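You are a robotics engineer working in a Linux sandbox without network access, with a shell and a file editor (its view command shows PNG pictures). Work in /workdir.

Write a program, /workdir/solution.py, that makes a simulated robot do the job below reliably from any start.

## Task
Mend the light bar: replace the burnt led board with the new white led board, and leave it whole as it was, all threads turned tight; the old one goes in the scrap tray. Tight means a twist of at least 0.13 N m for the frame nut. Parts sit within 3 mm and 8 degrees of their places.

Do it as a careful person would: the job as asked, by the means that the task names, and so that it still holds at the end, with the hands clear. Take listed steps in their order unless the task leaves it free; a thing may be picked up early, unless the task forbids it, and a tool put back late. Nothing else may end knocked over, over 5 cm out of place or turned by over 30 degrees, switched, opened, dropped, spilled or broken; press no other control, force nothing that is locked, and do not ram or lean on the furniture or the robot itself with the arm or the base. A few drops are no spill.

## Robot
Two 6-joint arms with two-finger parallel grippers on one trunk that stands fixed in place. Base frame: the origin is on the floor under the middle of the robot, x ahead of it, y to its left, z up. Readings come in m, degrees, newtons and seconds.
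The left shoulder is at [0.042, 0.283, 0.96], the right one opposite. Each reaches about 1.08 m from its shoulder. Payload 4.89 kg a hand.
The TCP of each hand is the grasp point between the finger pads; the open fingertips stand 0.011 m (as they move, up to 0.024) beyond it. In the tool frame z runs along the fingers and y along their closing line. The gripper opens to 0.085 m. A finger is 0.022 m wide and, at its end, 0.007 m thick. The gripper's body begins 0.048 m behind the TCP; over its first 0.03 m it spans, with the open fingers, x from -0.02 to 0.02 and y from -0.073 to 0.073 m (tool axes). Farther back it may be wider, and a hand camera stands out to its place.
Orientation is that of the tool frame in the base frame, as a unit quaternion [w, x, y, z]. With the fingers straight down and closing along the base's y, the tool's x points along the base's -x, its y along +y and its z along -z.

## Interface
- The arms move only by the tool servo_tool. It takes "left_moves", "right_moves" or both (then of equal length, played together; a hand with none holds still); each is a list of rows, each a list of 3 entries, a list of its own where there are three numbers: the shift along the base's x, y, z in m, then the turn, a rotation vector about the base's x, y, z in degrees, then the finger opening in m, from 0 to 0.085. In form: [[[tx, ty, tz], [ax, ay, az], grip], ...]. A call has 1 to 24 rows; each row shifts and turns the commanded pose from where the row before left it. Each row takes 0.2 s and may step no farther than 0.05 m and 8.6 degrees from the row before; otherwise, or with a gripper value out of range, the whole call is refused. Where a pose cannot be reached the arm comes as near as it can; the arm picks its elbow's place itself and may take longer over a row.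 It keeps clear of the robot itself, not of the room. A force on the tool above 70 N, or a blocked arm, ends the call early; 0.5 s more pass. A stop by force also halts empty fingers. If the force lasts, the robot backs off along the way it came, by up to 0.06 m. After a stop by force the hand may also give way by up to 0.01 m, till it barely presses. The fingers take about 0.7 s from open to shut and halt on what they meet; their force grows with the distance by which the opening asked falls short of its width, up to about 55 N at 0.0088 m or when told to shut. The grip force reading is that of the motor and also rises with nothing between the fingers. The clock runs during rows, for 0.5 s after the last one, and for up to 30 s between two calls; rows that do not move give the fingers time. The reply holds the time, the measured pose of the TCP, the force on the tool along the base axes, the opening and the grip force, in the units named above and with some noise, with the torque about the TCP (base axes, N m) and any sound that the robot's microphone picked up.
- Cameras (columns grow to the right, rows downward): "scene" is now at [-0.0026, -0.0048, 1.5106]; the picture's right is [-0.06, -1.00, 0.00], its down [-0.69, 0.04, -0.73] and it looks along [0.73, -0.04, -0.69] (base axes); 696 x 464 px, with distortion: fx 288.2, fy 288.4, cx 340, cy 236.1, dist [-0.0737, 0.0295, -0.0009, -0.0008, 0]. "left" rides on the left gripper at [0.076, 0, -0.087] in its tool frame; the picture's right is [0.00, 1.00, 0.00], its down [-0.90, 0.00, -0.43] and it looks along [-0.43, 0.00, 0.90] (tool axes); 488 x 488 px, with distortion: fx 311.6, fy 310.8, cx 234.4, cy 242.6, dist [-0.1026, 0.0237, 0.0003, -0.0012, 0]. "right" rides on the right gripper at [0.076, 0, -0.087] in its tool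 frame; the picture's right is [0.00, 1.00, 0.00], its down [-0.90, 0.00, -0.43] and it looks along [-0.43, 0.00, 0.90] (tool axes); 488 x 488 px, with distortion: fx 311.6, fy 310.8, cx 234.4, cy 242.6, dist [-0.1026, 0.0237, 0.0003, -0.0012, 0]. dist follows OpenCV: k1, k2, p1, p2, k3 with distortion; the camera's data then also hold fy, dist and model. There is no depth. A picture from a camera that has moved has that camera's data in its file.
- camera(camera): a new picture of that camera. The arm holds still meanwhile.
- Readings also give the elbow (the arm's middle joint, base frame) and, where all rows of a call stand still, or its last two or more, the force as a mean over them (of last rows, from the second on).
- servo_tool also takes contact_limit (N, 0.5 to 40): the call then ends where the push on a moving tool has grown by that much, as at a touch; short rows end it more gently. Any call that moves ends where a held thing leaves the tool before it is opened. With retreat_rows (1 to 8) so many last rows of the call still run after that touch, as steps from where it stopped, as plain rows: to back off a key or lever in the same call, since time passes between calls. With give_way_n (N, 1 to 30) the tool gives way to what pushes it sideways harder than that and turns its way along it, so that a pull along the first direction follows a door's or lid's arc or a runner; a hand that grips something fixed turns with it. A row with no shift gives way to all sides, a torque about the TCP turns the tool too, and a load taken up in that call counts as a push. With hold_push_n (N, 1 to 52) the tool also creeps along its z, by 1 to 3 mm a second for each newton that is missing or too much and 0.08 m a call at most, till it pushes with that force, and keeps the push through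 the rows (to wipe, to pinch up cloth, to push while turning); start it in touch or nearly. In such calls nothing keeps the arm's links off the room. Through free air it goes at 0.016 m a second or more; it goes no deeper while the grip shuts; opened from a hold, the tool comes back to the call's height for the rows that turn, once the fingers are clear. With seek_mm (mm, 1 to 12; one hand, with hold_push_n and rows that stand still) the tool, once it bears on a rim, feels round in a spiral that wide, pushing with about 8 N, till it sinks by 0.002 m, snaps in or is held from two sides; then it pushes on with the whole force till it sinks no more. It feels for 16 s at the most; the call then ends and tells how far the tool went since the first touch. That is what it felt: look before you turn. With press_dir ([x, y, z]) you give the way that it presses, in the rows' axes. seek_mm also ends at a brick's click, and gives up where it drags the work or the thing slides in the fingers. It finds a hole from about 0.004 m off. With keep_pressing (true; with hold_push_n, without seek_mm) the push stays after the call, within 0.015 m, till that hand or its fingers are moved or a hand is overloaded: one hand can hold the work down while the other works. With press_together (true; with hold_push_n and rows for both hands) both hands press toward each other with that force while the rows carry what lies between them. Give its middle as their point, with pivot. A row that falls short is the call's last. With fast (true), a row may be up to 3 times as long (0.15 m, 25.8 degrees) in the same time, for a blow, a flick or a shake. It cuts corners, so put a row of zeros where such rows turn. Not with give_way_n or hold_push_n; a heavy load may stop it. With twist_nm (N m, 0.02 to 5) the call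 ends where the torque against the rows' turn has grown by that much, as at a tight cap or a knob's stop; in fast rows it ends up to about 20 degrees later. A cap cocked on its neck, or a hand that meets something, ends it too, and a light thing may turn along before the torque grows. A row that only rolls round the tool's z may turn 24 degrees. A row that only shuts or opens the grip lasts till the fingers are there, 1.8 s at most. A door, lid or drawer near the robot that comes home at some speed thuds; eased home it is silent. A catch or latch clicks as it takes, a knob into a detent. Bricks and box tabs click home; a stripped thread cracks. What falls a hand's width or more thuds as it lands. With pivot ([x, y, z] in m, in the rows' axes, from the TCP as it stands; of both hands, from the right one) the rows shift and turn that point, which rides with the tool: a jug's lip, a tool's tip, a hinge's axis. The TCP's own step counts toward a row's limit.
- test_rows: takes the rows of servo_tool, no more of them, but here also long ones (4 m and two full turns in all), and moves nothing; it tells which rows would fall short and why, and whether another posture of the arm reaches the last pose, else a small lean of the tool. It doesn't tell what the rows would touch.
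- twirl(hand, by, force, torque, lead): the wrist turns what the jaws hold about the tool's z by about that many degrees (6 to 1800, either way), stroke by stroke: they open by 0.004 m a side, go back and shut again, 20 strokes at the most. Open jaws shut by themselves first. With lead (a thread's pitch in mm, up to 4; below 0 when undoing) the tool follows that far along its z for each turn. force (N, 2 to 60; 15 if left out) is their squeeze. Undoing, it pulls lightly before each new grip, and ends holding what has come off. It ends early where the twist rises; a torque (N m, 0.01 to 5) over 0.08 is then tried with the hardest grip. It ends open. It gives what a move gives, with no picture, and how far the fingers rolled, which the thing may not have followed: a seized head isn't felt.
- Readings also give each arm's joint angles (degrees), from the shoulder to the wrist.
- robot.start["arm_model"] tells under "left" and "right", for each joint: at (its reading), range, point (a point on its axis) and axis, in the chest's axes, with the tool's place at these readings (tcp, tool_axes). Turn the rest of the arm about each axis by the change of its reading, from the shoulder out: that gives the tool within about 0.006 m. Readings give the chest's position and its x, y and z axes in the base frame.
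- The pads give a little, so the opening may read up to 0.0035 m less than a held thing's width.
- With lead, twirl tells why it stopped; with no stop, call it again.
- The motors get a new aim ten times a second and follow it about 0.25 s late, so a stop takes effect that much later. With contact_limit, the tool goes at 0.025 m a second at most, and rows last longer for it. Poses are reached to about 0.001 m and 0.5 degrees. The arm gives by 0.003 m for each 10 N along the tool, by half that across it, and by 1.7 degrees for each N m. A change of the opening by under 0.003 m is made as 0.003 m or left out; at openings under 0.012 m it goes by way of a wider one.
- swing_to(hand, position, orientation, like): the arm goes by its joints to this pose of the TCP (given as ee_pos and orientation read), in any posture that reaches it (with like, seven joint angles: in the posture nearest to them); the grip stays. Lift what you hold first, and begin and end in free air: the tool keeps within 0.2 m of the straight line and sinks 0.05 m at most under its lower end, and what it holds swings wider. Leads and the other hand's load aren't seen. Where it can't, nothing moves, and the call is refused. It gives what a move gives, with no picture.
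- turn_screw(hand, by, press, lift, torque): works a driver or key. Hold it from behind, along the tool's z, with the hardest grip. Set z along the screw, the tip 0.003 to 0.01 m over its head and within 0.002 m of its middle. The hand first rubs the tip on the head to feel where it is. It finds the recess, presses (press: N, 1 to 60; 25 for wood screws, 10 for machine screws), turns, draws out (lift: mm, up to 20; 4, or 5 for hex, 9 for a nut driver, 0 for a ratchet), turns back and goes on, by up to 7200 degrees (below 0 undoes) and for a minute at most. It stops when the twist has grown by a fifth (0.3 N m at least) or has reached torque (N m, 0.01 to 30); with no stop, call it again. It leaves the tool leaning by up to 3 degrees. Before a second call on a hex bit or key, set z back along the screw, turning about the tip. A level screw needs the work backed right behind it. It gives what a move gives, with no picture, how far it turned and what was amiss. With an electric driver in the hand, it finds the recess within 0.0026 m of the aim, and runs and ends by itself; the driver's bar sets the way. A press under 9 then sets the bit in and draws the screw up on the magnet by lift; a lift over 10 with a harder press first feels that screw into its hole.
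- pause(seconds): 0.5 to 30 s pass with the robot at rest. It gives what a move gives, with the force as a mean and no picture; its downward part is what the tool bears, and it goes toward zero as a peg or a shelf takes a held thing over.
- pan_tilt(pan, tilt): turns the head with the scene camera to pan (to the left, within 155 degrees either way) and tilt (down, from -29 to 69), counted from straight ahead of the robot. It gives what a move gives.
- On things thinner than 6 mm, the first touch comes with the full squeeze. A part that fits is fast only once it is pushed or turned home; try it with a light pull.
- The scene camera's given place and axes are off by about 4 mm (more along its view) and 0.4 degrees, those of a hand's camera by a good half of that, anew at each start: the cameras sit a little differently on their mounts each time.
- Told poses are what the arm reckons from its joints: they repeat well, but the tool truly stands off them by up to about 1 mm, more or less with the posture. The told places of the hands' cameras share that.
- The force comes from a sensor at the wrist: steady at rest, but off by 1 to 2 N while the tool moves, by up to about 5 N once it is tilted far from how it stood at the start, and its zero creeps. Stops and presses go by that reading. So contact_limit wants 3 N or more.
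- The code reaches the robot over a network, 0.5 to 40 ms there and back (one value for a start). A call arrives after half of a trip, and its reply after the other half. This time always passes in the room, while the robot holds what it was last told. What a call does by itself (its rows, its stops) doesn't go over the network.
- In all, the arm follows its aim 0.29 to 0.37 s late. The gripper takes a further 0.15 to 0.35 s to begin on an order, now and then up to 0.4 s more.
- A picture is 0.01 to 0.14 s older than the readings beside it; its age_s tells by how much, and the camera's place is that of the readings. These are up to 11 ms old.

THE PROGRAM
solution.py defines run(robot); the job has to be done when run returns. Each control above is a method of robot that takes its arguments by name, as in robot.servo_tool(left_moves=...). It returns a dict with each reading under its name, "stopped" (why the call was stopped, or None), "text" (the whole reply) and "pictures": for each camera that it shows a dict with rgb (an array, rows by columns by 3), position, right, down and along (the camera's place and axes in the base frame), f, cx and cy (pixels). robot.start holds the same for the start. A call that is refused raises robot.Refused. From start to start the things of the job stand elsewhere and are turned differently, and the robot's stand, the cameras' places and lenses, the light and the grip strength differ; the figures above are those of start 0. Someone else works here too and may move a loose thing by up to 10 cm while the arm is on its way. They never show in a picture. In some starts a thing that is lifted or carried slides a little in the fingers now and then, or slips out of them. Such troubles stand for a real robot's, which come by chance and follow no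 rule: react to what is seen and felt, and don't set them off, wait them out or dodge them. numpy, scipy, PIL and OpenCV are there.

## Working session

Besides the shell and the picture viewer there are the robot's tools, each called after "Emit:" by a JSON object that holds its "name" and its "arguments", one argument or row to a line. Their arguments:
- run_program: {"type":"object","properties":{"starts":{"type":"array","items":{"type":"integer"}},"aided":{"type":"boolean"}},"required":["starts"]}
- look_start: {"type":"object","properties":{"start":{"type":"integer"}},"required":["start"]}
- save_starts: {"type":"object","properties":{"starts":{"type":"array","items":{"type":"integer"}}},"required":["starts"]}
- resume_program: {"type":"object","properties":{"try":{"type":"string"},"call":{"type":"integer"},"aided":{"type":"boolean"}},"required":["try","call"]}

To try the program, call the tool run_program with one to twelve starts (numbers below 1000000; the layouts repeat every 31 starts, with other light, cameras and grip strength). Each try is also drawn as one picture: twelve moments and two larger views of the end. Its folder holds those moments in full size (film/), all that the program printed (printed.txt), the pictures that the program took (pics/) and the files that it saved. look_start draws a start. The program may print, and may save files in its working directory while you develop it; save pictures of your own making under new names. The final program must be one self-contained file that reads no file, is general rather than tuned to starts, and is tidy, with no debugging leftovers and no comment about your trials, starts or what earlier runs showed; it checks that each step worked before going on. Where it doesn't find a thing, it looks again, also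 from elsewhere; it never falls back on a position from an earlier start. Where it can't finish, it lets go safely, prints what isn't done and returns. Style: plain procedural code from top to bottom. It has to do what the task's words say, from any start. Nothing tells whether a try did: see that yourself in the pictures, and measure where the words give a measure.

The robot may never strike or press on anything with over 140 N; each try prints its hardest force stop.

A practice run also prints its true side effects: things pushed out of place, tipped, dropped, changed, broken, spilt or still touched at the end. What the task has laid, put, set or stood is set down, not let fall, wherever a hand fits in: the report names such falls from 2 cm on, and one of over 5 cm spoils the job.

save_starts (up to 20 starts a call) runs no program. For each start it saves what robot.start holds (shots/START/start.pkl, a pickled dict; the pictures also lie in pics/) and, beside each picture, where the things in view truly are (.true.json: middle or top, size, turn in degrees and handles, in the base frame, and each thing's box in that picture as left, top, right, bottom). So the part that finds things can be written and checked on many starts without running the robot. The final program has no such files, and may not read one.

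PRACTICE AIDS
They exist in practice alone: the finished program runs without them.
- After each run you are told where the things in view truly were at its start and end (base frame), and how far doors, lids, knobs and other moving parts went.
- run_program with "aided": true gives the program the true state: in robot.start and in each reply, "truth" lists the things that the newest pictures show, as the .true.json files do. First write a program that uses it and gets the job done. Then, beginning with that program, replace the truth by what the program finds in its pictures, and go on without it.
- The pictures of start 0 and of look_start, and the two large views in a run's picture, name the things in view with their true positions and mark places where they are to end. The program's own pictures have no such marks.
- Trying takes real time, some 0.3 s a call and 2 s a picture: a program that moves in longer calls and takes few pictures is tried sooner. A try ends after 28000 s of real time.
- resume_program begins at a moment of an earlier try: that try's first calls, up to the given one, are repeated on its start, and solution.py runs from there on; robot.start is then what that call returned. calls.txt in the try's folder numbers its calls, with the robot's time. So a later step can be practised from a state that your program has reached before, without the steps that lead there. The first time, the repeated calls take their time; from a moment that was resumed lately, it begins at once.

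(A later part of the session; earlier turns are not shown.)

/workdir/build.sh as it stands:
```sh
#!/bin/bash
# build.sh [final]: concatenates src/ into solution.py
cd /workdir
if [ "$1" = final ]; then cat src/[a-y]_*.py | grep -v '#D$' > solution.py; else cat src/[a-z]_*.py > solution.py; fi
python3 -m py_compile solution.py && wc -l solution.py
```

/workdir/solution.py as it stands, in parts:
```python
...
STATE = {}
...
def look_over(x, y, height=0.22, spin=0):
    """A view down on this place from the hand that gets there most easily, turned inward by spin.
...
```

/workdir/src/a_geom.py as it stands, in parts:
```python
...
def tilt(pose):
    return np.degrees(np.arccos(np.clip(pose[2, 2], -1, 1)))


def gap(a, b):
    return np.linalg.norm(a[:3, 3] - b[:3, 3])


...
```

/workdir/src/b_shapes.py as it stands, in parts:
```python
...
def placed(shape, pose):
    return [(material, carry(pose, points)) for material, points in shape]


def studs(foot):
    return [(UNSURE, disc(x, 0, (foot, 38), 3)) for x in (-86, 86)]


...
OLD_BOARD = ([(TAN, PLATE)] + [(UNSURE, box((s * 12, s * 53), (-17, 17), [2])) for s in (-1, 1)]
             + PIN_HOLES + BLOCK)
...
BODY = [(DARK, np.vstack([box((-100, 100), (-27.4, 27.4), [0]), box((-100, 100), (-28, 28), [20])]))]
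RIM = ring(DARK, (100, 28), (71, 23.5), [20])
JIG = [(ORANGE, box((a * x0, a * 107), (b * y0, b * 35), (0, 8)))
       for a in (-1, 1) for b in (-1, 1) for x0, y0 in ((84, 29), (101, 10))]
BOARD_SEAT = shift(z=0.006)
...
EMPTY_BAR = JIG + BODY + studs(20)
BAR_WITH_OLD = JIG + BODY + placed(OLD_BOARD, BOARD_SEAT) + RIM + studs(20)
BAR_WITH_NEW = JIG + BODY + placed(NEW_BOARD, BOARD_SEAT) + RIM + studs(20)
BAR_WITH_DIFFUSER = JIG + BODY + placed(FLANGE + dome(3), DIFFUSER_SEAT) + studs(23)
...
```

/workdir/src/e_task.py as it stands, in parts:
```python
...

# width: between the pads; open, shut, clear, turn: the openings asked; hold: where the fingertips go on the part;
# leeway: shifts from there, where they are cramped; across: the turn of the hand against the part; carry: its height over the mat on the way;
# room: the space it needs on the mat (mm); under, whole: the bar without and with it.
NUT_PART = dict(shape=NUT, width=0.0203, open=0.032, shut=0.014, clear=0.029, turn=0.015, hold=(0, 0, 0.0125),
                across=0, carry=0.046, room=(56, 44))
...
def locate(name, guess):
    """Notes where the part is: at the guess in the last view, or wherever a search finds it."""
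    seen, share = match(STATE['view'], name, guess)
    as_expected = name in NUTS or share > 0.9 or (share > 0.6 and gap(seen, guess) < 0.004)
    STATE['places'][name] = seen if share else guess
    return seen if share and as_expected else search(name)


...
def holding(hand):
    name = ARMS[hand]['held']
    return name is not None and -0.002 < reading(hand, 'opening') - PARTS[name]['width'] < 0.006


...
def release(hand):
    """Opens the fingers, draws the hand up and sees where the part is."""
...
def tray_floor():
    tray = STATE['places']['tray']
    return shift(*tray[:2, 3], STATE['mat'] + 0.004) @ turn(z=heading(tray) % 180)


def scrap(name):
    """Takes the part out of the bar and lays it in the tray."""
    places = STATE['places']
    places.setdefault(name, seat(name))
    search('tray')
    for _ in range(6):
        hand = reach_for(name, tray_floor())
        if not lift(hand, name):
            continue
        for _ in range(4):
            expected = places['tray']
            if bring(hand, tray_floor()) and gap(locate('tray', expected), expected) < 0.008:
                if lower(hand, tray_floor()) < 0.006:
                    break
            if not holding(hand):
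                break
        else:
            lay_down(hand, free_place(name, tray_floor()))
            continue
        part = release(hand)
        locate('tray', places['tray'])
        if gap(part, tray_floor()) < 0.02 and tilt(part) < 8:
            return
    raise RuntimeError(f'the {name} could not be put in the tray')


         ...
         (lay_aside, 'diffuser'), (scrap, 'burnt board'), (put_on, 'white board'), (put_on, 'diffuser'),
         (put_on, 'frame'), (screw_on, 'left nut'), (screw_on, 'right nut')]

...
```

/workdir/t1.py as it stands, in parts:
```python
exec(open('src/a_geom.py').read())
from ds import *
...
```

```bash
cd /workdir && grep -h "twists" runs/031_start*/log.txt | cut -c1-200; cat runs/031_start208/printed.txt; ls runs/031_start208 runs/031_start208/film
```

```text
#393 1009.5 twists 0.00 [0.00 0.13 0.15 0.15 0.18 0.24 0.29]
#468 1236.8 twists 0.01 [0.00 0.14 0.13 0.18 0.17 0.26 0.23]
#401 1018.5 twists -0.00 [0.00 0.12 0.15 0.13 0.18 0.17 0.26 0.20 0.13 0.07 0.12 0.23 0.32]
#478 1251.9 twists 0.03 [0.00 0.12 0.10 0.13 0.16 0.24 0.22 0.27]
#415 1020.0 twists -0.03 [0.00 0.13 0.15 0.16 0.19 0.23 0.21 0.33]
#490 1237.4 twists -0.04 [0.00 0.15 0.16 0.23 0.22 0.25 0.27]
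#436 1011.0 twists -0.01 [0.00 0.09 0.12 0.14 0.21 0.20 0.20 0.28]
#512 1215.2 twists -0.02 [0.00 0.12 0.12 0.12 0.19 0.24 0.19 0.35]
#406 975.9 twists 0.01 [0.00 0.09 0.13 0.18 0.18 0.23 0.27]
#482 1185.3 twists 0.01 [0.00 0.15 0.14 0.20 0.17 0.22 0.24 0.29]
#403 1004.2 twists 0.00 [0.00 0.14 0.14 0.12 0.19 0.16 0.21 0.11 0.08 0.22 0.24 0.29]
#479 1224.1 twists 0.01 [0.00 0.12 0.09 0.21 0.14 0.21 0.17 0.34]
#397 975.2 twists -0.01 [0.00 0.11 0.10 0.17 0.19 0.21 0.18 0.26 0.22]
#532 1284.3 twists -0.01 [0.00 0.07 0.06 0.09 0.09 0.05 -0.01 0.11 0.18 0.18 0.19 0.19 0.22 0.20 0.19 0.18 0.12 0.12 0.09 0.03 0.06 0.17 0.24]
#544 1300.3 twists -0.01 [0.00 0.04 0.02 0.12 0.28 0.19]
#402 1008.0 twists 0.01 [0.00 0.12 0.09 0.09 0.19 0.23 0.21 0.24 0.22 0.16 0.08 0.16 0.30 0.32]
#480 1215.6 twists 0.02 [0.00 0.12 0.10 0.11 0.14 0.17 0.19 0.21 0.26 0.24]
#426 1038.0 twists -0.05 [0.00 0.14 0.17 0.18 0.23 0.24]
#501 1251.5 twists -0.03 [0.00 0.15 0.07 0.17 0.21 0.26 0.28]
#395 1006.1 twists 0.01 [0.00 0.09 0.08 0.14 0.20 0.20 0.25 0.21 0.31]
#471 1235.0 twists 0.00 [0.00 0.15 0.10 0.20 0.19 0.20 0.27 0.28]
#396 986.0 twists 0.01 [0.00 0.12 0.16 0.13 0.20 0.24 0.25]
#471 1201.7 twists 0.00 [0.00 0.08 0.19 0.08 0.20 0.27 0.32]
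#393 986.2 twists 0.02 [0.00 0.11 0.12 0.14 0.15 0.23 0.24]
#470 1215.4 twists 0.06 [0.00 0.11 0.13 0.16 0.18 0.18 0.21 0.24 0.29]
The light bar is mended.
runs/031_start208:
calls.txt
film
film.png
log.txt
pics
printed.txt
shots.pkl
solution.py

runs/031_start208/film:
00_0s.png
01_40s.png
02_91s.png
03_138s.png
04_200s.png
05_291s.png
06_414s.png
07_574s.png
08_788s.png
09_926s.png
10_1087s.png
11_1262s.png
```

```bash
cd /workdir && for s in 206 210 211 202 200; do echo "--- $s"; grep -h "=====\|measure bar" runs/031_start$s/log.txt | awk '/=====/{st=$4" "$5} /measure bar/{printf "%s: %s %s %s %s | ", st, $7,$8,$10,$5}' ; echo; done
```

```text
--- 206
: [0.8208 0.0402 h89.9 0.82 | put_on white: [0.8210 0.0402 h89.8 0.93 | put_on white: [0.8207 0.0404 h89.8 0.86 | put_on diffuser: [0.8207 0.0398 h89.8 0.92 | put_on diffuser: [0.8203 0.0389 h89.8 0.77 | put_on frame: [0.8202 0.0388 h89.9 0.79 | put_on frame: [0.8203 0.0390 h89.8 0.90 | screw_on left: [0.8208 0.0382 h90.0 0.74 | screw_on right: [0.8214 0.0372 h89.8 0.74 | 
--- 210
: [0.7714 0.1395 h90.0 0.96 | put_on white: [0.7719 0.1391 h90.0 0.93 | put_on white: [0.7717 0.1388 h90.1 0.85 | put_on diffuser: [0.7704 0.1380 h89.9 0.87 | put_on diffuser: [0.7707 0.1386 h89.7 0.92 | put_on frame: [0.7708 0.1383 h89.7 0.93 | put_on frame: [0.7707 0.1384 h89.9 0.87 | screw_on left: [0.7719 0.1387 h90.0 0.79 | screw_on right: [0.7721 0.1376 h89.8 0.67 | 
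--- 211
: [0.9210 0.1900 h90.0 0.96 | put_on white: [0.9213 0.1901 h90.1 0.90 | put_on white: [0.9215 0.1899 h90.1 0.82 | put_on diffuser: [0.9203 0.1892 h90.0 0.74 | put_on diffuser: [0.9199 0.1892 h89.9 0.80 | put_on frame: [0.9203 0.1894 h90.0 0.75 | put_on frame: [0.9204 0.1891 h89.8 0.91 | screw_on left: [0.9221 0.1893 h90.0 0.75 | screw_on right: [0.9221 0.1883 h89.8 0.79 | 
--- 202
: [0.8208 0.0895 h90.2 0.96 | put_on white: [0.8200 0.0900 h90.5 0.90 | put_on white: [0.8196 0.0894 h90.4 0.86 | put_on diffuser: [0.8199 0.0890 h90.2 0.90 | put_on diffuser: [0.8197 0.0887 h90.0 0.95 | put_on frame: [0.8198 0.0888 h90.0 0.93 | put_on frame: [0.8198 0.0891 h90.1 0.94 | screw_on left: [0.8205 0.0890 h90.3 0.69 | screw_on right: [0.8200 0.0886 h89.7 0.65 | 
--- 200
: [0.8203 0.0894 h89.7 0.82 | put_on white: [0.8209 0.0893 h89.8 0.92 | put_on white: [0.8206 0.0897 h89.8 0.74 | put_on diffuser: [0.8205 0.0892 h89.8 0.87 | put_on diffuser: [0.8209 0.0891 h89.9 0.92 | put_on frame: [0.8207 0.0893 h89.9 0.93 | put_on frame: [0.8211 0.0888 h89.7 0.87 | screw_on left: [0.8212 0.0885 h89.9 0.86 | screw_on right: [0.8210 0.0893 h89.6 0.58 | 
```

```bash
cd /workdir && sed -n '/screw_on left nut/,/screw_on right nut/p' runs/031_start210/log.txt | cut -c1-190 | sed 's/  */ /g' | awk 'NR<40 || NR>62'
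```

```text
#325 776.3 ===== screw_on left nut
#325 776.3 grasp left nut left 0.00 94.49 78.05
#326 780.4 . l 13 [693.70 225.50 841.50] e [-0.30 -0.10 0.50] op 32.00 F [0.80 -0.70 0.50] Tz 0.03 el 92.50 
#328 781.5 nut fits [1.00]
#328 781.5 sight left nut 1.00 0.99 1.00 [0.6939 0.2254 0.7587 h-17.1 t0.0] 
#329 782.7 . l 2 [693.70 225.40 825.20] e [-0.20 0.00 -0.40] op 32.00 F [0.90 0.10 0.60] Tz 0.02 el 93.20 
#330 785.0 . l 8 {'contact_limit': 5} [694.00 225.50 795.80] e [0.10 0.10 0.20] op 32.00 F [1.40 -0.30 0.90] Tz 0.02 el 94.10 
#331 786.5 . l 1 [694.00 225.40 795.90] e [0.10 0.00 0.30] op 20.10 F [1.10 -0.30 0.90] Tz 0.02 el 94.10 
#332 789.5 . l 12 {'contact_limit': 8} [693.60 225.30 842.00] e [-0.30 -0.10 0.30] op 20.10 F [0.60 -0.10 -0.60] Tz 0.00 el 92.60 
#334 790.5 sight left nut 1.00 0.99 0.92 [0.6931 0.2255 0.8055 h-17.1 t1.2] 
#334 790.5 slid [-0.26 -0.05 0.38 0.00 0.71 0.00]
#335 794.5 . l 5 {'contact_limit': 6} [770.80 224.40 841.80] e [0.10 -0.10 0.30] op 20.10 F [1.10 -0.70 0.70] Tz 0.01 el 77.90 
#337 795.6 sight left nut 1.00 0.99 0.92 [0.7710 0.2243 0.8047 h-15.7 t0.1] 
#337 795.6 slid [0.17 -0.08 -0.61 0.00 -0.40 0.00]
#337 795.6 measure bar 0.79 0.92 [0.7719 0.1387 0.7586 h90.0 t0.0] 
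#338 797.7 . l 6 [771.30 224.50 841.60] e [-0.20 0.00 0.10] op 20.10 F [0.90 -0.20 -0.40] Tz 0.01 el 77.30 
#339 798.5 . l 1 {'contact_limit': 3.5} [771.40 224.60 837.70] e [-0.10 0.10 0.00] op 20.10 F [0.70 -0.30 0.40] Tz 0.01 el 77.50 
#340 800.0 . l 4 {'contact_limit': 3.5} [771.70 225.20 833.50] e op 20.10 F [0.50 -0.30 0.50] Tz 0.03 el 77.50 STOP stopped in row 4 (left hand): the force on the tool changed by as m
#340 800.0 lowered 0.80 [-0.54 0.45 -0.79 -0.29 0.48 -0.01]
#341 802.8 . l 11 [771.40 224.80 833.30] e [-0.30 -0.30 0.30] op 20.10 F [1.20 3.00 0.10] Tz 0.03 el 78.10 
#342 807.9 . l 13 [770.80 224.60 833.40] e [-0.70 0.10 0.30] op 20.80 F [0.80 1.90 0.60] Tz 0.01 el 78.20 
#343 810.8 . l 11 {'twist_nm': 0.1} [771.00 225.10 833.20] e [-0.70 0.00 0.10] op 20.80 F [0.90 2.10 0.10] Tz 0.03 el 78.00 
#344 815.9 . l 13 [770.20 224.80 832.60] e [-1.30 0.30 -0.30] op 20.10 F [-2.00 2.00 1.60] Tz 0.01 el 78.40 
#345 818.7 . l 11 {'twist_nm': 0.1} [771.10 225.70 832.30] e [-0.60 0.60 -0.60] op 20.10 F [-0.70 3.90 0.20] Tz 0.02 el 77.90 
#346 824.2 . l 13 [770.60 224.70 832.50] e [-0.90 0.20 -0.20] op 20.80 F [-2.10 2.30 0.60] Tz 0.00 el 78.20 
#347 827.1 . l 11 {'twist_nm': 0.1} [771.10 225.80 832.30] e [-0.60 0.70 -0.40] op 20.80 F [-0.20 4.40 0.50] Tz 0.03 el 78.00 
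#348 832.2 . l 13 [770.70 224.60 832.40] e [-0.80 0.10 -0.10] op 20.10 F [0.40 3.10 0.60] Tz 0.00 el 78.40 
#349 835.0 . l 11 {'twist_nm': 0.1} [771.00 225.60 832.40] e [-0.70 0.50 -0.10] op 20.10 F [0.90 3.30 -0.10] Tz 0.02 el 77.90 
#350 840.1 . l 13 [770.60 224.60 832.40] e [-0.90 0.10 0.10] op 20.80 F [0.50 1.70 -0.20] Tz -0.01 el 78.60 
#351 843.0 . l 11 {'twist_nm': 0.1} [771.10 225.50 832.10] e [-0.60 0.40 -0.20] op 20.80 F [0.80 2.40 0.10] Tz 0.02 el 78.00 
#352 847.4 . l 13 [771.00 224.80 832.00] e [-0.50 0.30 -0.10] op 20.10 F [0.10 2.80 0.00] Tz -0.01 el 78.20 
#353 850.3 . l 11 {'twist_nm': 0.1} [771.10 225.60 832.20] e [-0.60 0.50 0.10] op 20.10 F [0.50 2.20 -0.50] Tz 0.03 el 78.00 
#354 855.4 . l 13 [770.90 224.70 832.10] e [-0.60 0.20 0.20] op 20.80 F [0.10 2.50 0.70] Tz 0.00 el 78.50 
#355 858.3 . l 11 {'twist_nm': 0.1} [771.10 225.50 831.90] e [-0.60 0.40 -0.00] op 20.80 F [0.40 3.00 -0.10] Tz 0.03 el 78.00 
#356 862.7 . l 13 [770.80 224.70 832.00] e [-0.70 0.20 0.30] op 20.10 F [-2.60 2.20 0.60] Tz 0.01 el 78.30 
#357 865.6 . l 11 {'twist_nm': 0.1} [771.10 225.60 832.10] e [-0.60 0.50 0.40] op 20.10 F [1.10 2.40 0.30] Tz 0.03 el 78.10 
#358 870.7 . l 13 [770.60 224.60 831.20] e [-0.90 0.10 -0.30] op 20.80 F [0.30 2.10 0.50] Tz 0.01 el 78.60 
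#359 873.5 . l 11 {'twist_nm': 0.1} [771.10 225.60 831.30] e [-0.60 0.50 -0.20] op 20.80 F [0.70 3.00 0.20] Tz 0.02 el 78.00 
#360 878.0 . l 13 [770.90 224.50 831.40] e [-0.60 -0.00 0.10] op 20.10 F [-2.50 2.40 0.10] Tz 0.01 el 78.30 
#384 971.7 . l 13 [771.10 224.70 829.00] e [-0.40 0.20 -0.30] op 20.10 F [0.00 2.50 0.70] Tz 0.04 el 78.30 
#385 973.6 . l 11 {'twist_nm': 0.1} [771.10 224.90 828.90] e op 20.10 F [1.40 -1.00 0.20] Tz -0.10 el 78.40 STOP stopped in row 6 (left hand): the torque grew by the amount asked; the
#386 976.0 . l 7 [771.20 223.60 829.10] e [-0.30 -0.90 -0.20] op 29.00 F [1.20 -0.40 0.10] Tz 0.01 el 78.20 
#390 980.6 . l 1 [770.90 224.30 829.20] e [-0.60 -0.20 -0.10] op 20.50 F [0.10 1.90 0.30] Tz -0.03 el 78.10 
#391 981.5 . l 1 [771.00 224.40 829.20] e [-0.40 -0.20 -0.10] op 20.10 F [0.70 -0.30 0.00] Tz 0.13 el 78.10 
#392 982.5 . l 1 [770.90 224.40 829.20] e [-0.50 -0.20 -0.10] op 20.10 F [0.80 -0.70 -0.10] Tz 0.17 el 78.30 
#393 983.4 . l 1 [770.90 224.50 829.20] e [-0.50 -0.10 -0.10] op 20.10 F [0.70 -0.10 0.00] Tz 0.14 el 78.30 
#394 984.3 . l 1 [770.90 224.50 829.20] e [-0.50 -0.10 -0.10] op 20.10 F [1.60 0.20 -0.10] Tz 0.21 el 78.40 
#395 985.1 . l 1 [770.90 224.60 829.20] e [-0.50 -0.10 -0.10] op 20.10 F [0.90 -1.20 0.10] Tz 0.25 el 78.40 
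#396 986.0 . l 1 [771.00 224.60 829.20] e [-0.40 -0.10 -0.10] op 20.10 F [0.80 -0.20 0.50] Tz 0.26 el 78.40 
#396 986.0 twists 0.01 [0.00 0.12 0.16 0.13 0.20 0.24 0.25]
#396 986.0 strokes 22 0.24
#397 987.2 . l 1 [771.00 224.60 829.20] e [-0.40 -0.10 -0.10] op 32.00 F [0.70 -0.20 0.30] Tz 0.01 el 78.40 
#398 989.1 . l 6 [771.20 224.80 874.70] e [-0.20 0.10 0.40] op 32.00 F [0.80 0.00 -0.50] Tz 0.00 el 76.10 
#400 990.1 nut fits [0.79 0.53 0.62 0.43 0.52 0.80 0.44 0.80 0.38]
#400 990.1 sight left nut 0.79 0.99 1.00 [0.7720 0.2246 0.7920 h6.4 t0.0] 
#400 990.1 nut off seat 0.41
#400 990.1 ===== screw_on right nut
```

```bash
cd /workdir && grep -h "measure bar\|nut off seat" runs/031_start206/log.txt | cut -c1-120; cat pv2.py; ls runs/031_start206/pics | tr '\n' ' '
```

```text
#17 30.1 measure bar 0.82 0.97 [0.8208 0.0402 0.7591 h89.9 t0.0] 
#260 641.8 measure bar 0.93 0.96 [0.8210 0.0402 0.7590 h89.8 t0.0] 
#279 677.5 measure bar 0.86 0.83 [0.8207 0.0404 0.7593 h89.8 t0.0] 
#283 687.3 measure bar 0.92 0.90 [0.8207 0.0398 0.7595 h89.8 t0.1] 
#302 722.2 measure bar 0.77 0.90 [0.8203 0.0389 0.7599 h89.8 t0.0] 
#305 725.4 measure bar 0.79 0.91 [0.8202 0.0388 0.7599 h89.9 t0.0] 
#324 760.0 measure bar 0.90 0.96 [0.8203 0.0390 0.7595 h89.8 t0.0] 
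#336 779.2 measure bar 0.74 0.92 [0.8208 0.0382 0.7589 h90.0 t0.0] 
#401 979.1    nut off seat 1.65
#457 1080.2 measure bar 0.74 0.93 [0.8214 0.0372 0.7588 h89.8 t0.0] 
#548 1304.4    nut off seat 1.24
"""pv2.py cols scale TRY:n ... : sheet of logged views from several tries -> o.png"""
import sys
from rv import *
ims=[]
for a in sys.argv[3:]:
    t,n=a.split(':'); S=Try('runs/'+t); n=min(k for k in S.shots if k>=int(n))
    p=picfile(S.files[n]); im=(255*(p['rgb']/255)**.75).astype(np.uint8).copy()
    cv2.putText(im,f'{t[4:]} {n}',(5,20),0,.7,(255,255,0),2); ims.append(im)
sheet(ims,int(sys.argv[1]),'o.png',float(sys.argv[2]))
000_left.json 000_left.png 000_right.json 000_right.png 000_scene.json 000_scene.png 004_scene.json 004_scene.png 008_left.json 008_left.png 013_right.json 013_right.png 018_left.json 018_left.png 021_left.json 021_left.png 026_right.json 026_right.png 031_left.json 031_left.png 035_left.json 035_left.png 122_left.json 122_left.png 126_left.json 126_left.png 133_left.json 133_left.png 138_right.json 138_right.png 141_right.json 141_right.png 218_right.json 218_right.png 221_right.json 221_right.png 228_right.json 228_right.png 233_left.json 233_left.png 236_left.json 236_left.png 242_left.json 242_left.png 245_left.json 245_left.png 253_left.json 253_left.png 256_left.json 256_left.png 259_left.json 259_left.png 265_left.json 265_left.png 269_left.json 269_left.png 276_left.json 276_left.png 280_right.json 280_right.png 283_right.json 283_right.png 290_right.json 290_right.png 293_right.json 293_right.png 300_right.json 300_right.png 303_right.json 303_right.png 307_right.json 307_right.png 313_right.json 313_right.png 316_right.json 316_right.png 323_right.json 323_right.png 328_left.json 328_left.png 331_left.json 331_left.png 337_left.json 337_left.png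 340_left.json 340_left.png 348_left.json 348_left.png 351_left.json 351_left.png 354_left.json 354_left.png 360_left.json 360_left.png 363_left.json 363_left.png 371_left.json 371_left.png 374_left.json 374_left.png 380_left.json 380_left.png 383_left.json 383_left.png 452_left.json 452_left.png 455_left.json 455_left.png 459_left.json 459_left.png 462_left.json 462_left.png 468_left.json 468_left.png 471_left.json 471_left.png 478_left.json 478_left.png 481_left.json 481_left.png 487_left.json 487_left.png 491_left.json 491_left.png 498_left.json 498_left.png 501_left.json 501_left.png 507_left.json 507_left.png 510_left.json 510_left.png 605_left.json 605_left.png 
```

```bash
cd /workdir && python3 pv2.py 2 1.3 031_start206:17 031_start206:336 031_start206:457 031_start206:548
```

```text
(no output)
```

View /workdir/o.png

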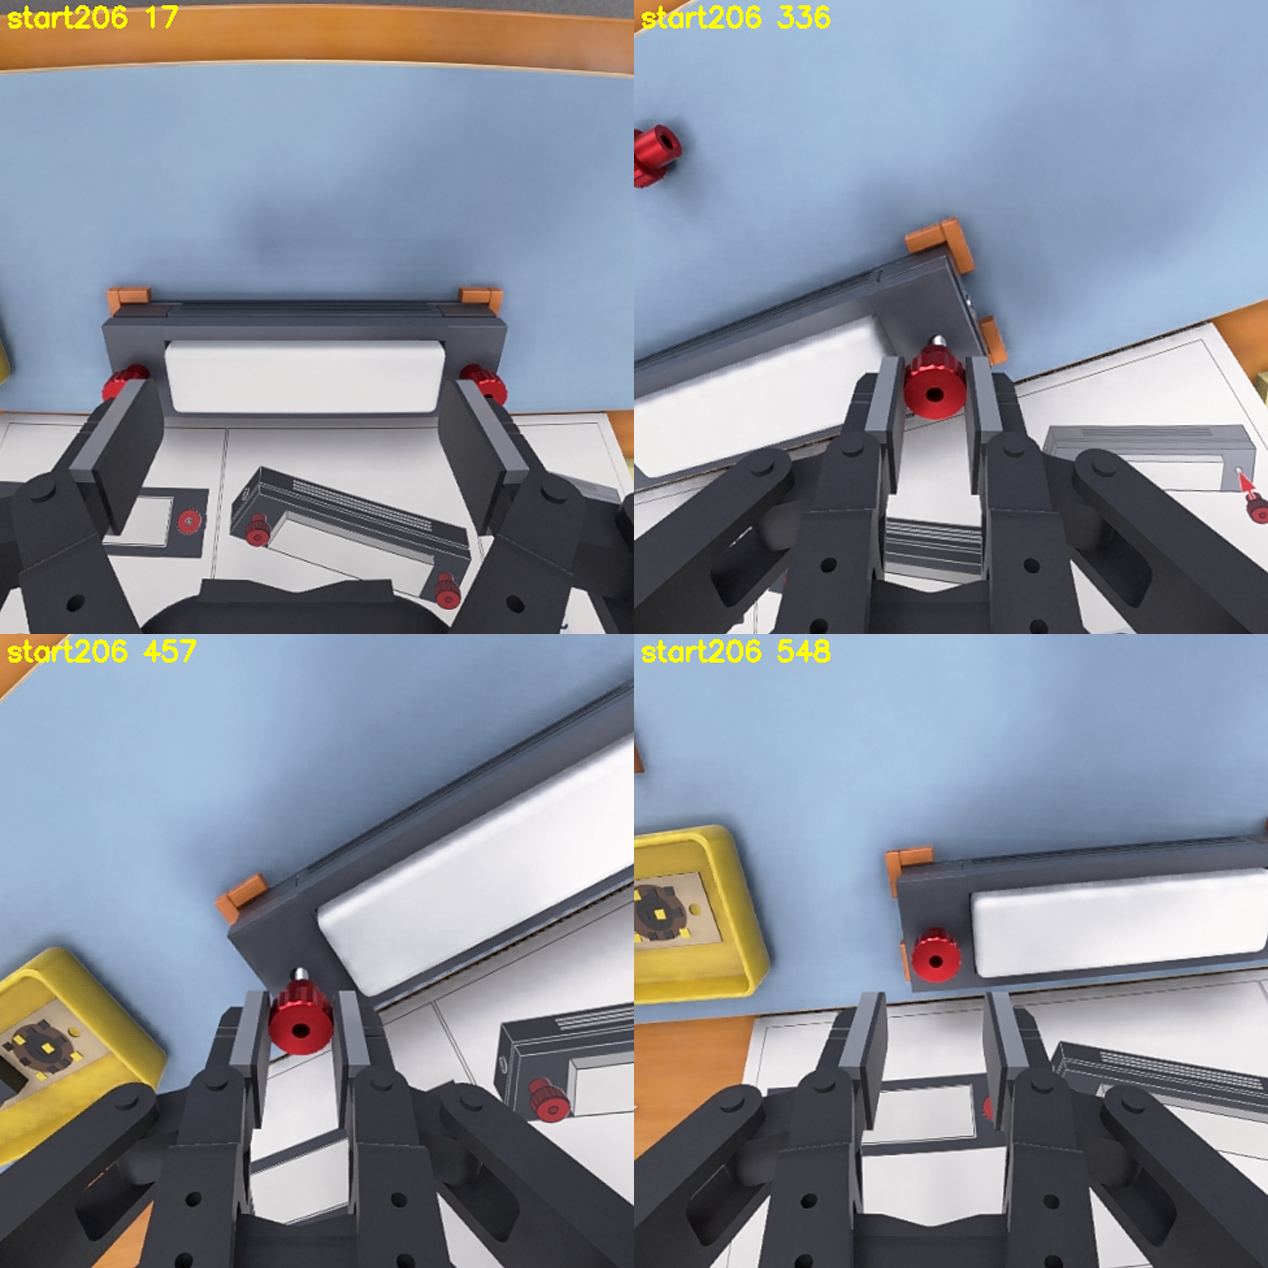

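```bash
cd /workdir && grep -h "=====\|sight right nut\|free right nut" runs/031_start206/log.txt | awk '!($3=="sight" && $6<0.8)' | cut -c1-130 | head -40; python3 pv2.py 4 0.66 031_start206:186 031_start206:194 031_start206:208 031_start206:224 031_start206:231 031_start206:250 031_start206:263 031_start206:272 031_start206:283 031_start206:295 031_start206:305 031_start206:327
```

```text
#17 30.1 ===== make_ready white board
#21 45.1 ===== unscrew left nut
#105 277.5 ===== unscrew right nut
#109 286.0 free right nut [0.7427 -0.0457 0.7591 h89.9 t0.0] 1.02
#112 289.8 sight right nut 0.90 0.99 1.00 [0.8207 -0.0459 0.7917 h26.2 t0.0] 
#179 491.3 sight right nut 1.00 0.98 0.92 [0.8208 -0.0456 0.8060 h71.0 t0.9] 
#182 496.3 sight right nut 1.00 0.99 0.90 [0.7423 -0.0462 0.8058 h28.6 t0.4] 
#189 505.8 sight right nut 0.98 0.99 1.00 [0.7430 -0.0453 0.7590 h28.6 t0.0] 
#189 505.8 ===== lay_aside frame
#212 549.6 ===== lay_aside diffuser
#234 590.3 ===== scrap burnt board
#257 637.5 ===== put_on white board
#279 677.5 ===== put_on diffuser
#302 722.2 ===== put_on frame
#324 760.0 ===== screw_on left nut
#401 979.1 ===== screw_on right nut
#404 982.6 sight right nut 1.00 0.98 1.00 [0.7159 0.0578 0.7692 h-0.7 t89.0] 
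#407 987.3 free right nut [0.7256 0.2781 0.7589 h90.0 t0.0] 1.11
#410 993.1 sight right nut 1.00 0.99 1.00 [0.7152 0.0581 0.7700 h0.6 t88.8] 
#416 1001.8 sight right nut 1.00 0.98 0.92 [0.7151 0.0576 0.8145 h0.6 t89.6] 
#419 1013.0 sight right nut 0.95 0.99 0.77 [0.7320 0.2886 0.8151 h-30.2 t89.2] 
#426 1022.3 sight right nut 1.00 0.99 1.00 [0.7316 0.2888 0.7706 h-30.3 t89.6] 
#429 1025.8 sight right nut 1.00 0.99 1.00 [0.7321 0.2886 0.7704 h-30.4 t90.7] 
#435 1034.7 sight right nut 1.00 0.98 0.79 [0.7321 0.2889 0.8139 h-30.5 t90.8] 
#438 1039.3 sight right nut 1.00 0.99 0.90 [0.7257 0.2791 0.8052 h40.0 t0.4] 
#445 1048.8 sight right nut 0.91 0.99 1.00 [0.7254 0.2791 0.7587 h40.0 t0.0] 
#448 1055.1 sight right nut 1.00 0.99 1.00 [0.7260 0.2789 0.7588 h-11.9 t0.0] 
#454 1064.6 sight right nut 1.00 0.99 0.93 [0.7257 0.2791 0.8059 h-11.9 t1.1] 
#457 1080.2 sight right nut 0.94 0.98 0.92 [0.8210 -0.0475 0.8052 h-31.7 t0.7] 
#548 1304.4 sight right nut 0.90 0.99 1.00 [0.8208 -0.0484 0.7929 h-5.7 t0.0] 
```

View /workdir/o.png

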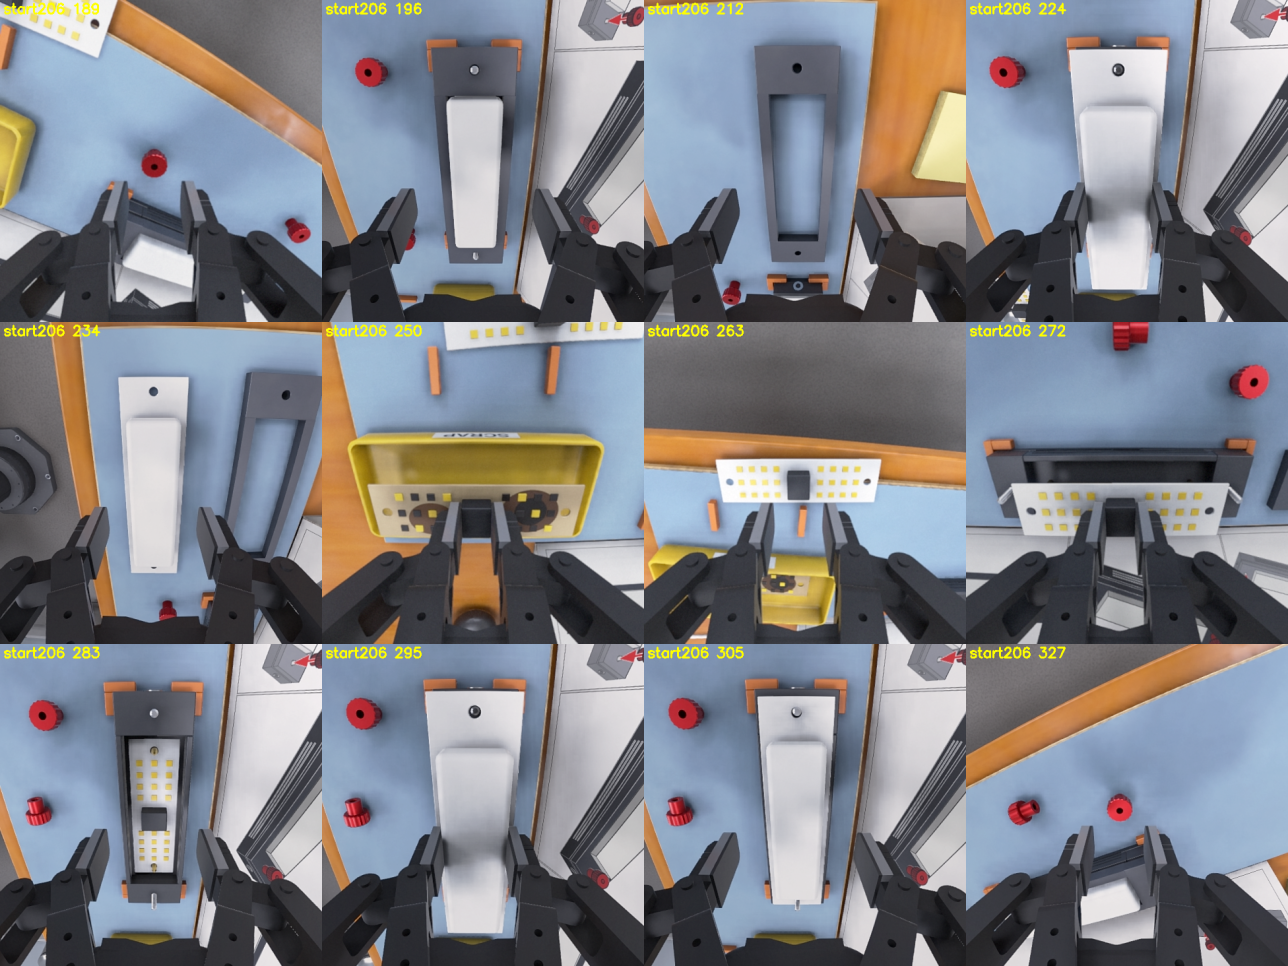

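```bash
cd /workdir && python3 - <<'E'
from PIL import Image
import json,glob
a=Image.open('runs/031_start206/pics/290_right.png'); print(a.size)
ims=[]
for f,box in (('runs/031_start206/pics/307_right.png',(150,100,330,400)),('runs/031_start206/pics/290_right.png',(100,180,380,310)),('runs/031_start206/pics/283_right.png',(40,150,440,360))):
    ims.append(Image.open(f).crop(box))
W=Image.new('RGB',(1400,1000))
W.paste(ims[0].resize((540,900),Image.LANCZOS),(0,0))
W.paste(ims[1].resize((840,390),Image.LANCZOS),(550,0))
W.paste(ims[2].resize((840,441),Image.LANCZOS),(550,420))
W.save('o.png')
s=Image.open('runs/031_start206/film/11_'+[f.split('11_')[-1] for f in glob.glob('runs/031_start206/film/11_*')][0]); print(s.size)
E
ls *.png runs/00*/ | head -60
```

```text
(488, 488)
(640, 400)
a.png
b.png
m0.png
m12.png
m24.png
o.png
o1.png

runs/002_start1/:
pics

runs/004_start0/:
calls.txt
film
film.png
pics
printed.txt
solution.py

runs/005_start0/:
calls.txt
film
film.png
pics
printed.txt
solution.py

runs/006_start0/:
calls.txt
film
film.png
pics
printed.txt
solution.py

runs/007_start0/:
calls.txt
film
film.png
pics
printed.txt
solution.py

runs/008_start0/:
calls.txt
film
film.png
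pics
printed.txt
solution.py

runs/009_start0/:
calls.txt
film
film.png
pics
printed.txt
solution.py
```

View /workdir/o.png

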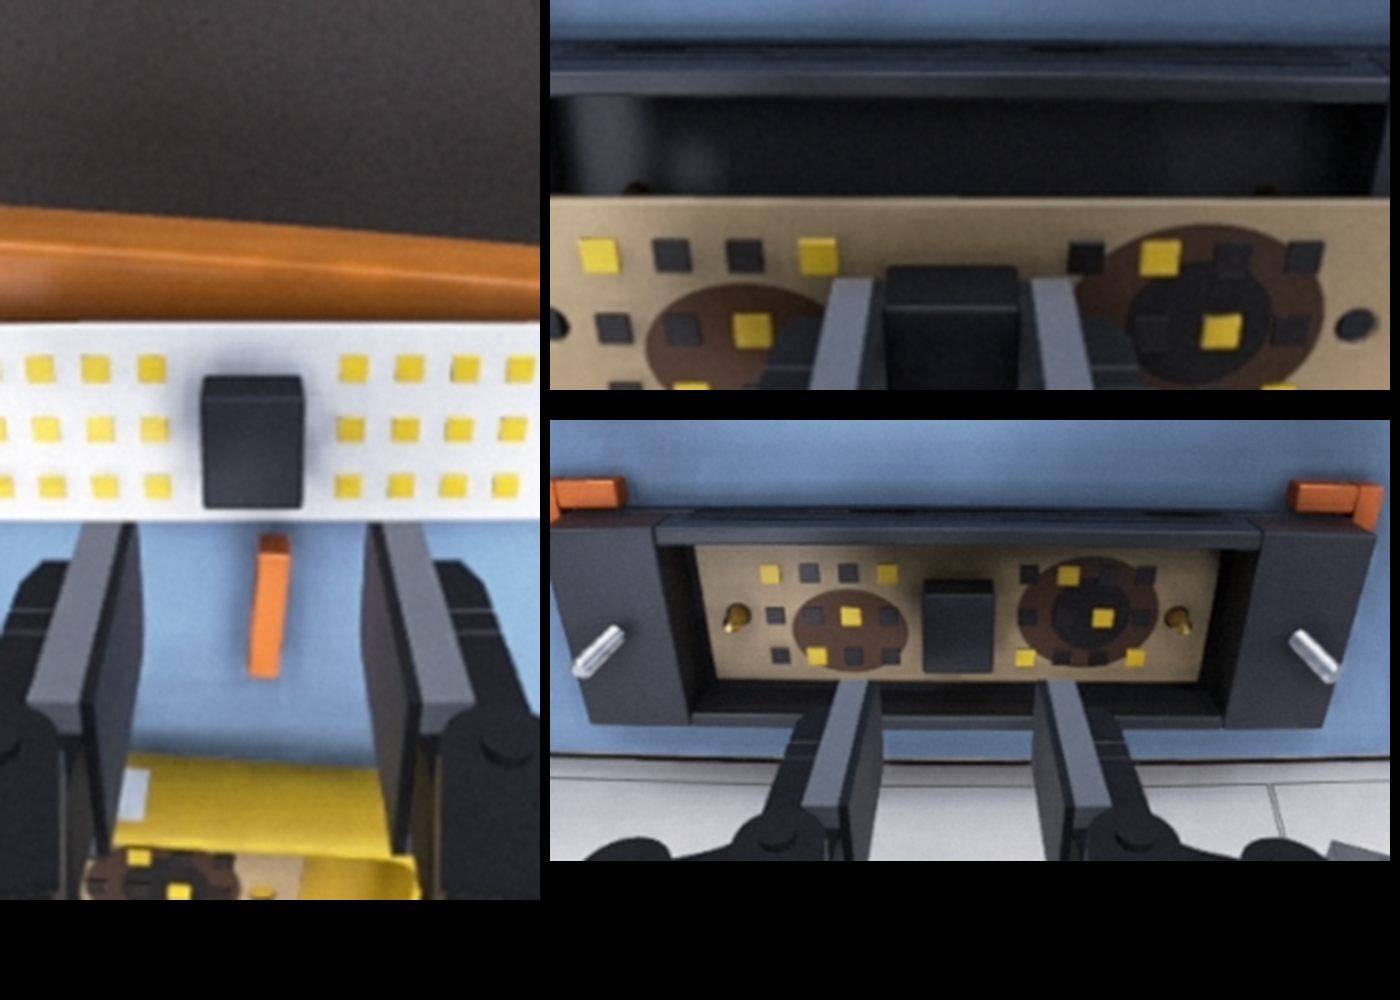

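```bash
cd /workdir && cp -r src src_031 && python3 - <<'E'
import re
def sub(f,a,b):
    s=open(f).read(); assert s.count(a)==1,(f,a,s.count(a)); open(f,'w').write(s.replace(a,b))
T='src/e_task.py'
sub('src/b_shapes.py',"BAR_WITH_OLD = JIG + BODY + placed(OLD_BOARD, BOARD_SEAT) + RIM + studs(20)\n","")
sub(T,'''def scrap(name):
''','''def in_tray(name):
    """Whether the part is seen to lie flat in the tray."""
    part = locate(name, STATE['places'][name])
    locate('tray', STATE['places']['tray'])
    return gap(part, tray_floor()) < 0.02 and tilt(part) < 8


def scrap(name):
''')
sub(T,'''        part = release(hand)
        locate('tray', places['tray'])
        if gap(part, tray_floor()) < 0.02 and tilt(part) < 8:
            return
    raise RuntimeError(f'the {name} could not be put in the tray')
''','''        set_down = holding(hand)
        release(hand)
        if in_tray(name) and set_down:
            return
    raise RuntimeError(f'the {name} could not be put in the tray')


def recheck(name):
    """Looks into the tray once more, and puts the part back if it is no longer there."""
    look_over(*tray_floor()[:2, 3], 0.12)
    if not in_tray(name):
        scrap(name)
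''')
sub(T,"(screw_on, 'right nut')]","(screw_on, 'right nut'), (recheck, 'burnt board')]")
sub(T,'''# width: between the pads; open, shut, clear, turn: the openings asked; hold: where the fingertips go on the part;
# leeway: shifts from there, where they are cramped; across: the turn of the hand against the part; carry: its height over the mat on the way;
# room: the space it needs on the mat (mm); under, whole: the bar without and with it.
''','''# width         the part's width between the pads
# open, shut    the openings asked to get round it and to hold it; clear, turn: the same for a nut's strokes
# hold, leeway  where the fingertips go on it, and shifts from there for when they are cramped
# across        the turn of the hand against the part
# carry         its height over the mat on the way
# room          the space that it needs on the mat (mm)
# seat          its place in the bar; under, whole: the bar's shape without and with it
''')
s=open('src/a_geom.py').read()
open('src/a_geom.py','w').write('''"""Mends the light bar.

The frame nuts, frame and diffuser come off, the burnt board goes into the scrap tray, the white board takes its
place, and the bar is put together again. Each part is found by laying its shape on a hand camera's picture.
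Lengths are in m and angles in degrees, except that the shapes are written in mm.
"""
'''+s)
E
./build.sh final && awk 'length>120{print FILENAME": "FNR": "length}' solution.py; python3 -m pyflakes solution.py 2>&1 | head; python3 - <<'E'
import ast,re
src=open('/workdir/solution.py').read()
t=ast.parse(src)
names=[]
for n in t.body:
    if isinstance(n,ast.FunctionDef): names.append(n.name)
    elif isinstance(n,ast.Assign):
        for x in ast.walk(n.targets[0]):
            if isinstance(x,ast.Name): names.append(x.id)
    elif isinstance(n,(ast.Import,ast.ImportFrom)): names+= [a.asname or a.name for a in n.names]
for n in names:
    if len(re.findall(r'\b'+n+r'\b',src))<2: print('unused',n)
for f in t.body:
    if isinstance(f,ast.FunctionDef):
        st={x.id for x in ast.walk(f) if isinstance(x,ast.Name) and isinstance(x.ctx,ast.Store)}|{a.arg for a in f.args.args}
        ld={x.id for x in ast.walk(f) if isinstance(x,ast.Name) and isinstance(x.ctx,ast.Load)}
        if st-ld-{'_'}: print(f.name,'unused locals',st-ld-{'_'})
        sh=st&set(names)
        if sh: print(f.name,'shadows',sh)
E
grep -n "dev\b\|dev_\|#D" solution.py; cat exp_drop2.py | head -40
```

```text
1349 solution.py
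solution.py: 1029: 122
python3.13: No module named pyflakes
unused run
gripper shadows {'elbow'}
find_edges shadows {'line'}
candidates shadows {'level'}
posture shadows {'swing'}

_servo = servo
DROP = dict(left=0, rng=None)
def servo(hand, poses, openings=None, **options):
    arm = ARMS[hand]; name = arm['held']
    if options.get('contact_limit') == 6 and name and name not in NUTS and name != 'wedged board' and DROP['left'] > 0 and len(poses) > 5:
        if DROP['rng'] is None: DROP['rng'] = np.random.default_rng(int(abs(STATE['robot'].start['left_ee_pos'][0]) * 1e5) + SEED)
        fine = [q for a, b in zip([arm['aim']] + poses[:-1], poses) for q in line(a, b, 0.004)]
        rel = [(inverse(STATE['bar']) @ q @ inverse(arm['grip']))[:2, 3] for q in fine]
        ok = [i for i, r in enumerate(rel) if (0.01 < abs(r[0]) < 0.2 and abs(r[1]) < 0.07) or name == 'burnt board']
        if ok:
            k = DROP['rng'].choice(ok); DROP['left'] -= 1
            _servo(hand, fine[:k + 1], None, **options)
            _servo(hand, [arm['aim'].copy()] * 2, [PARTS[name]['width'] + 0.005, PARTS[name]['shut']])
            dev('NOTE dropped', name, rel[k] * 1000)
            return 'dropped'
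    return _servo(hand, poses, openings, **options)
def with_drops(step):
    def f(name):
        DROP['left'] = 1
        step(name)
    f.__name__ = step.__name__
    return f
SEED = 2
STEPS[:] = STEPS[:3] + [(with_drops(step), name) for step, name in STEPS[3:9]]
```

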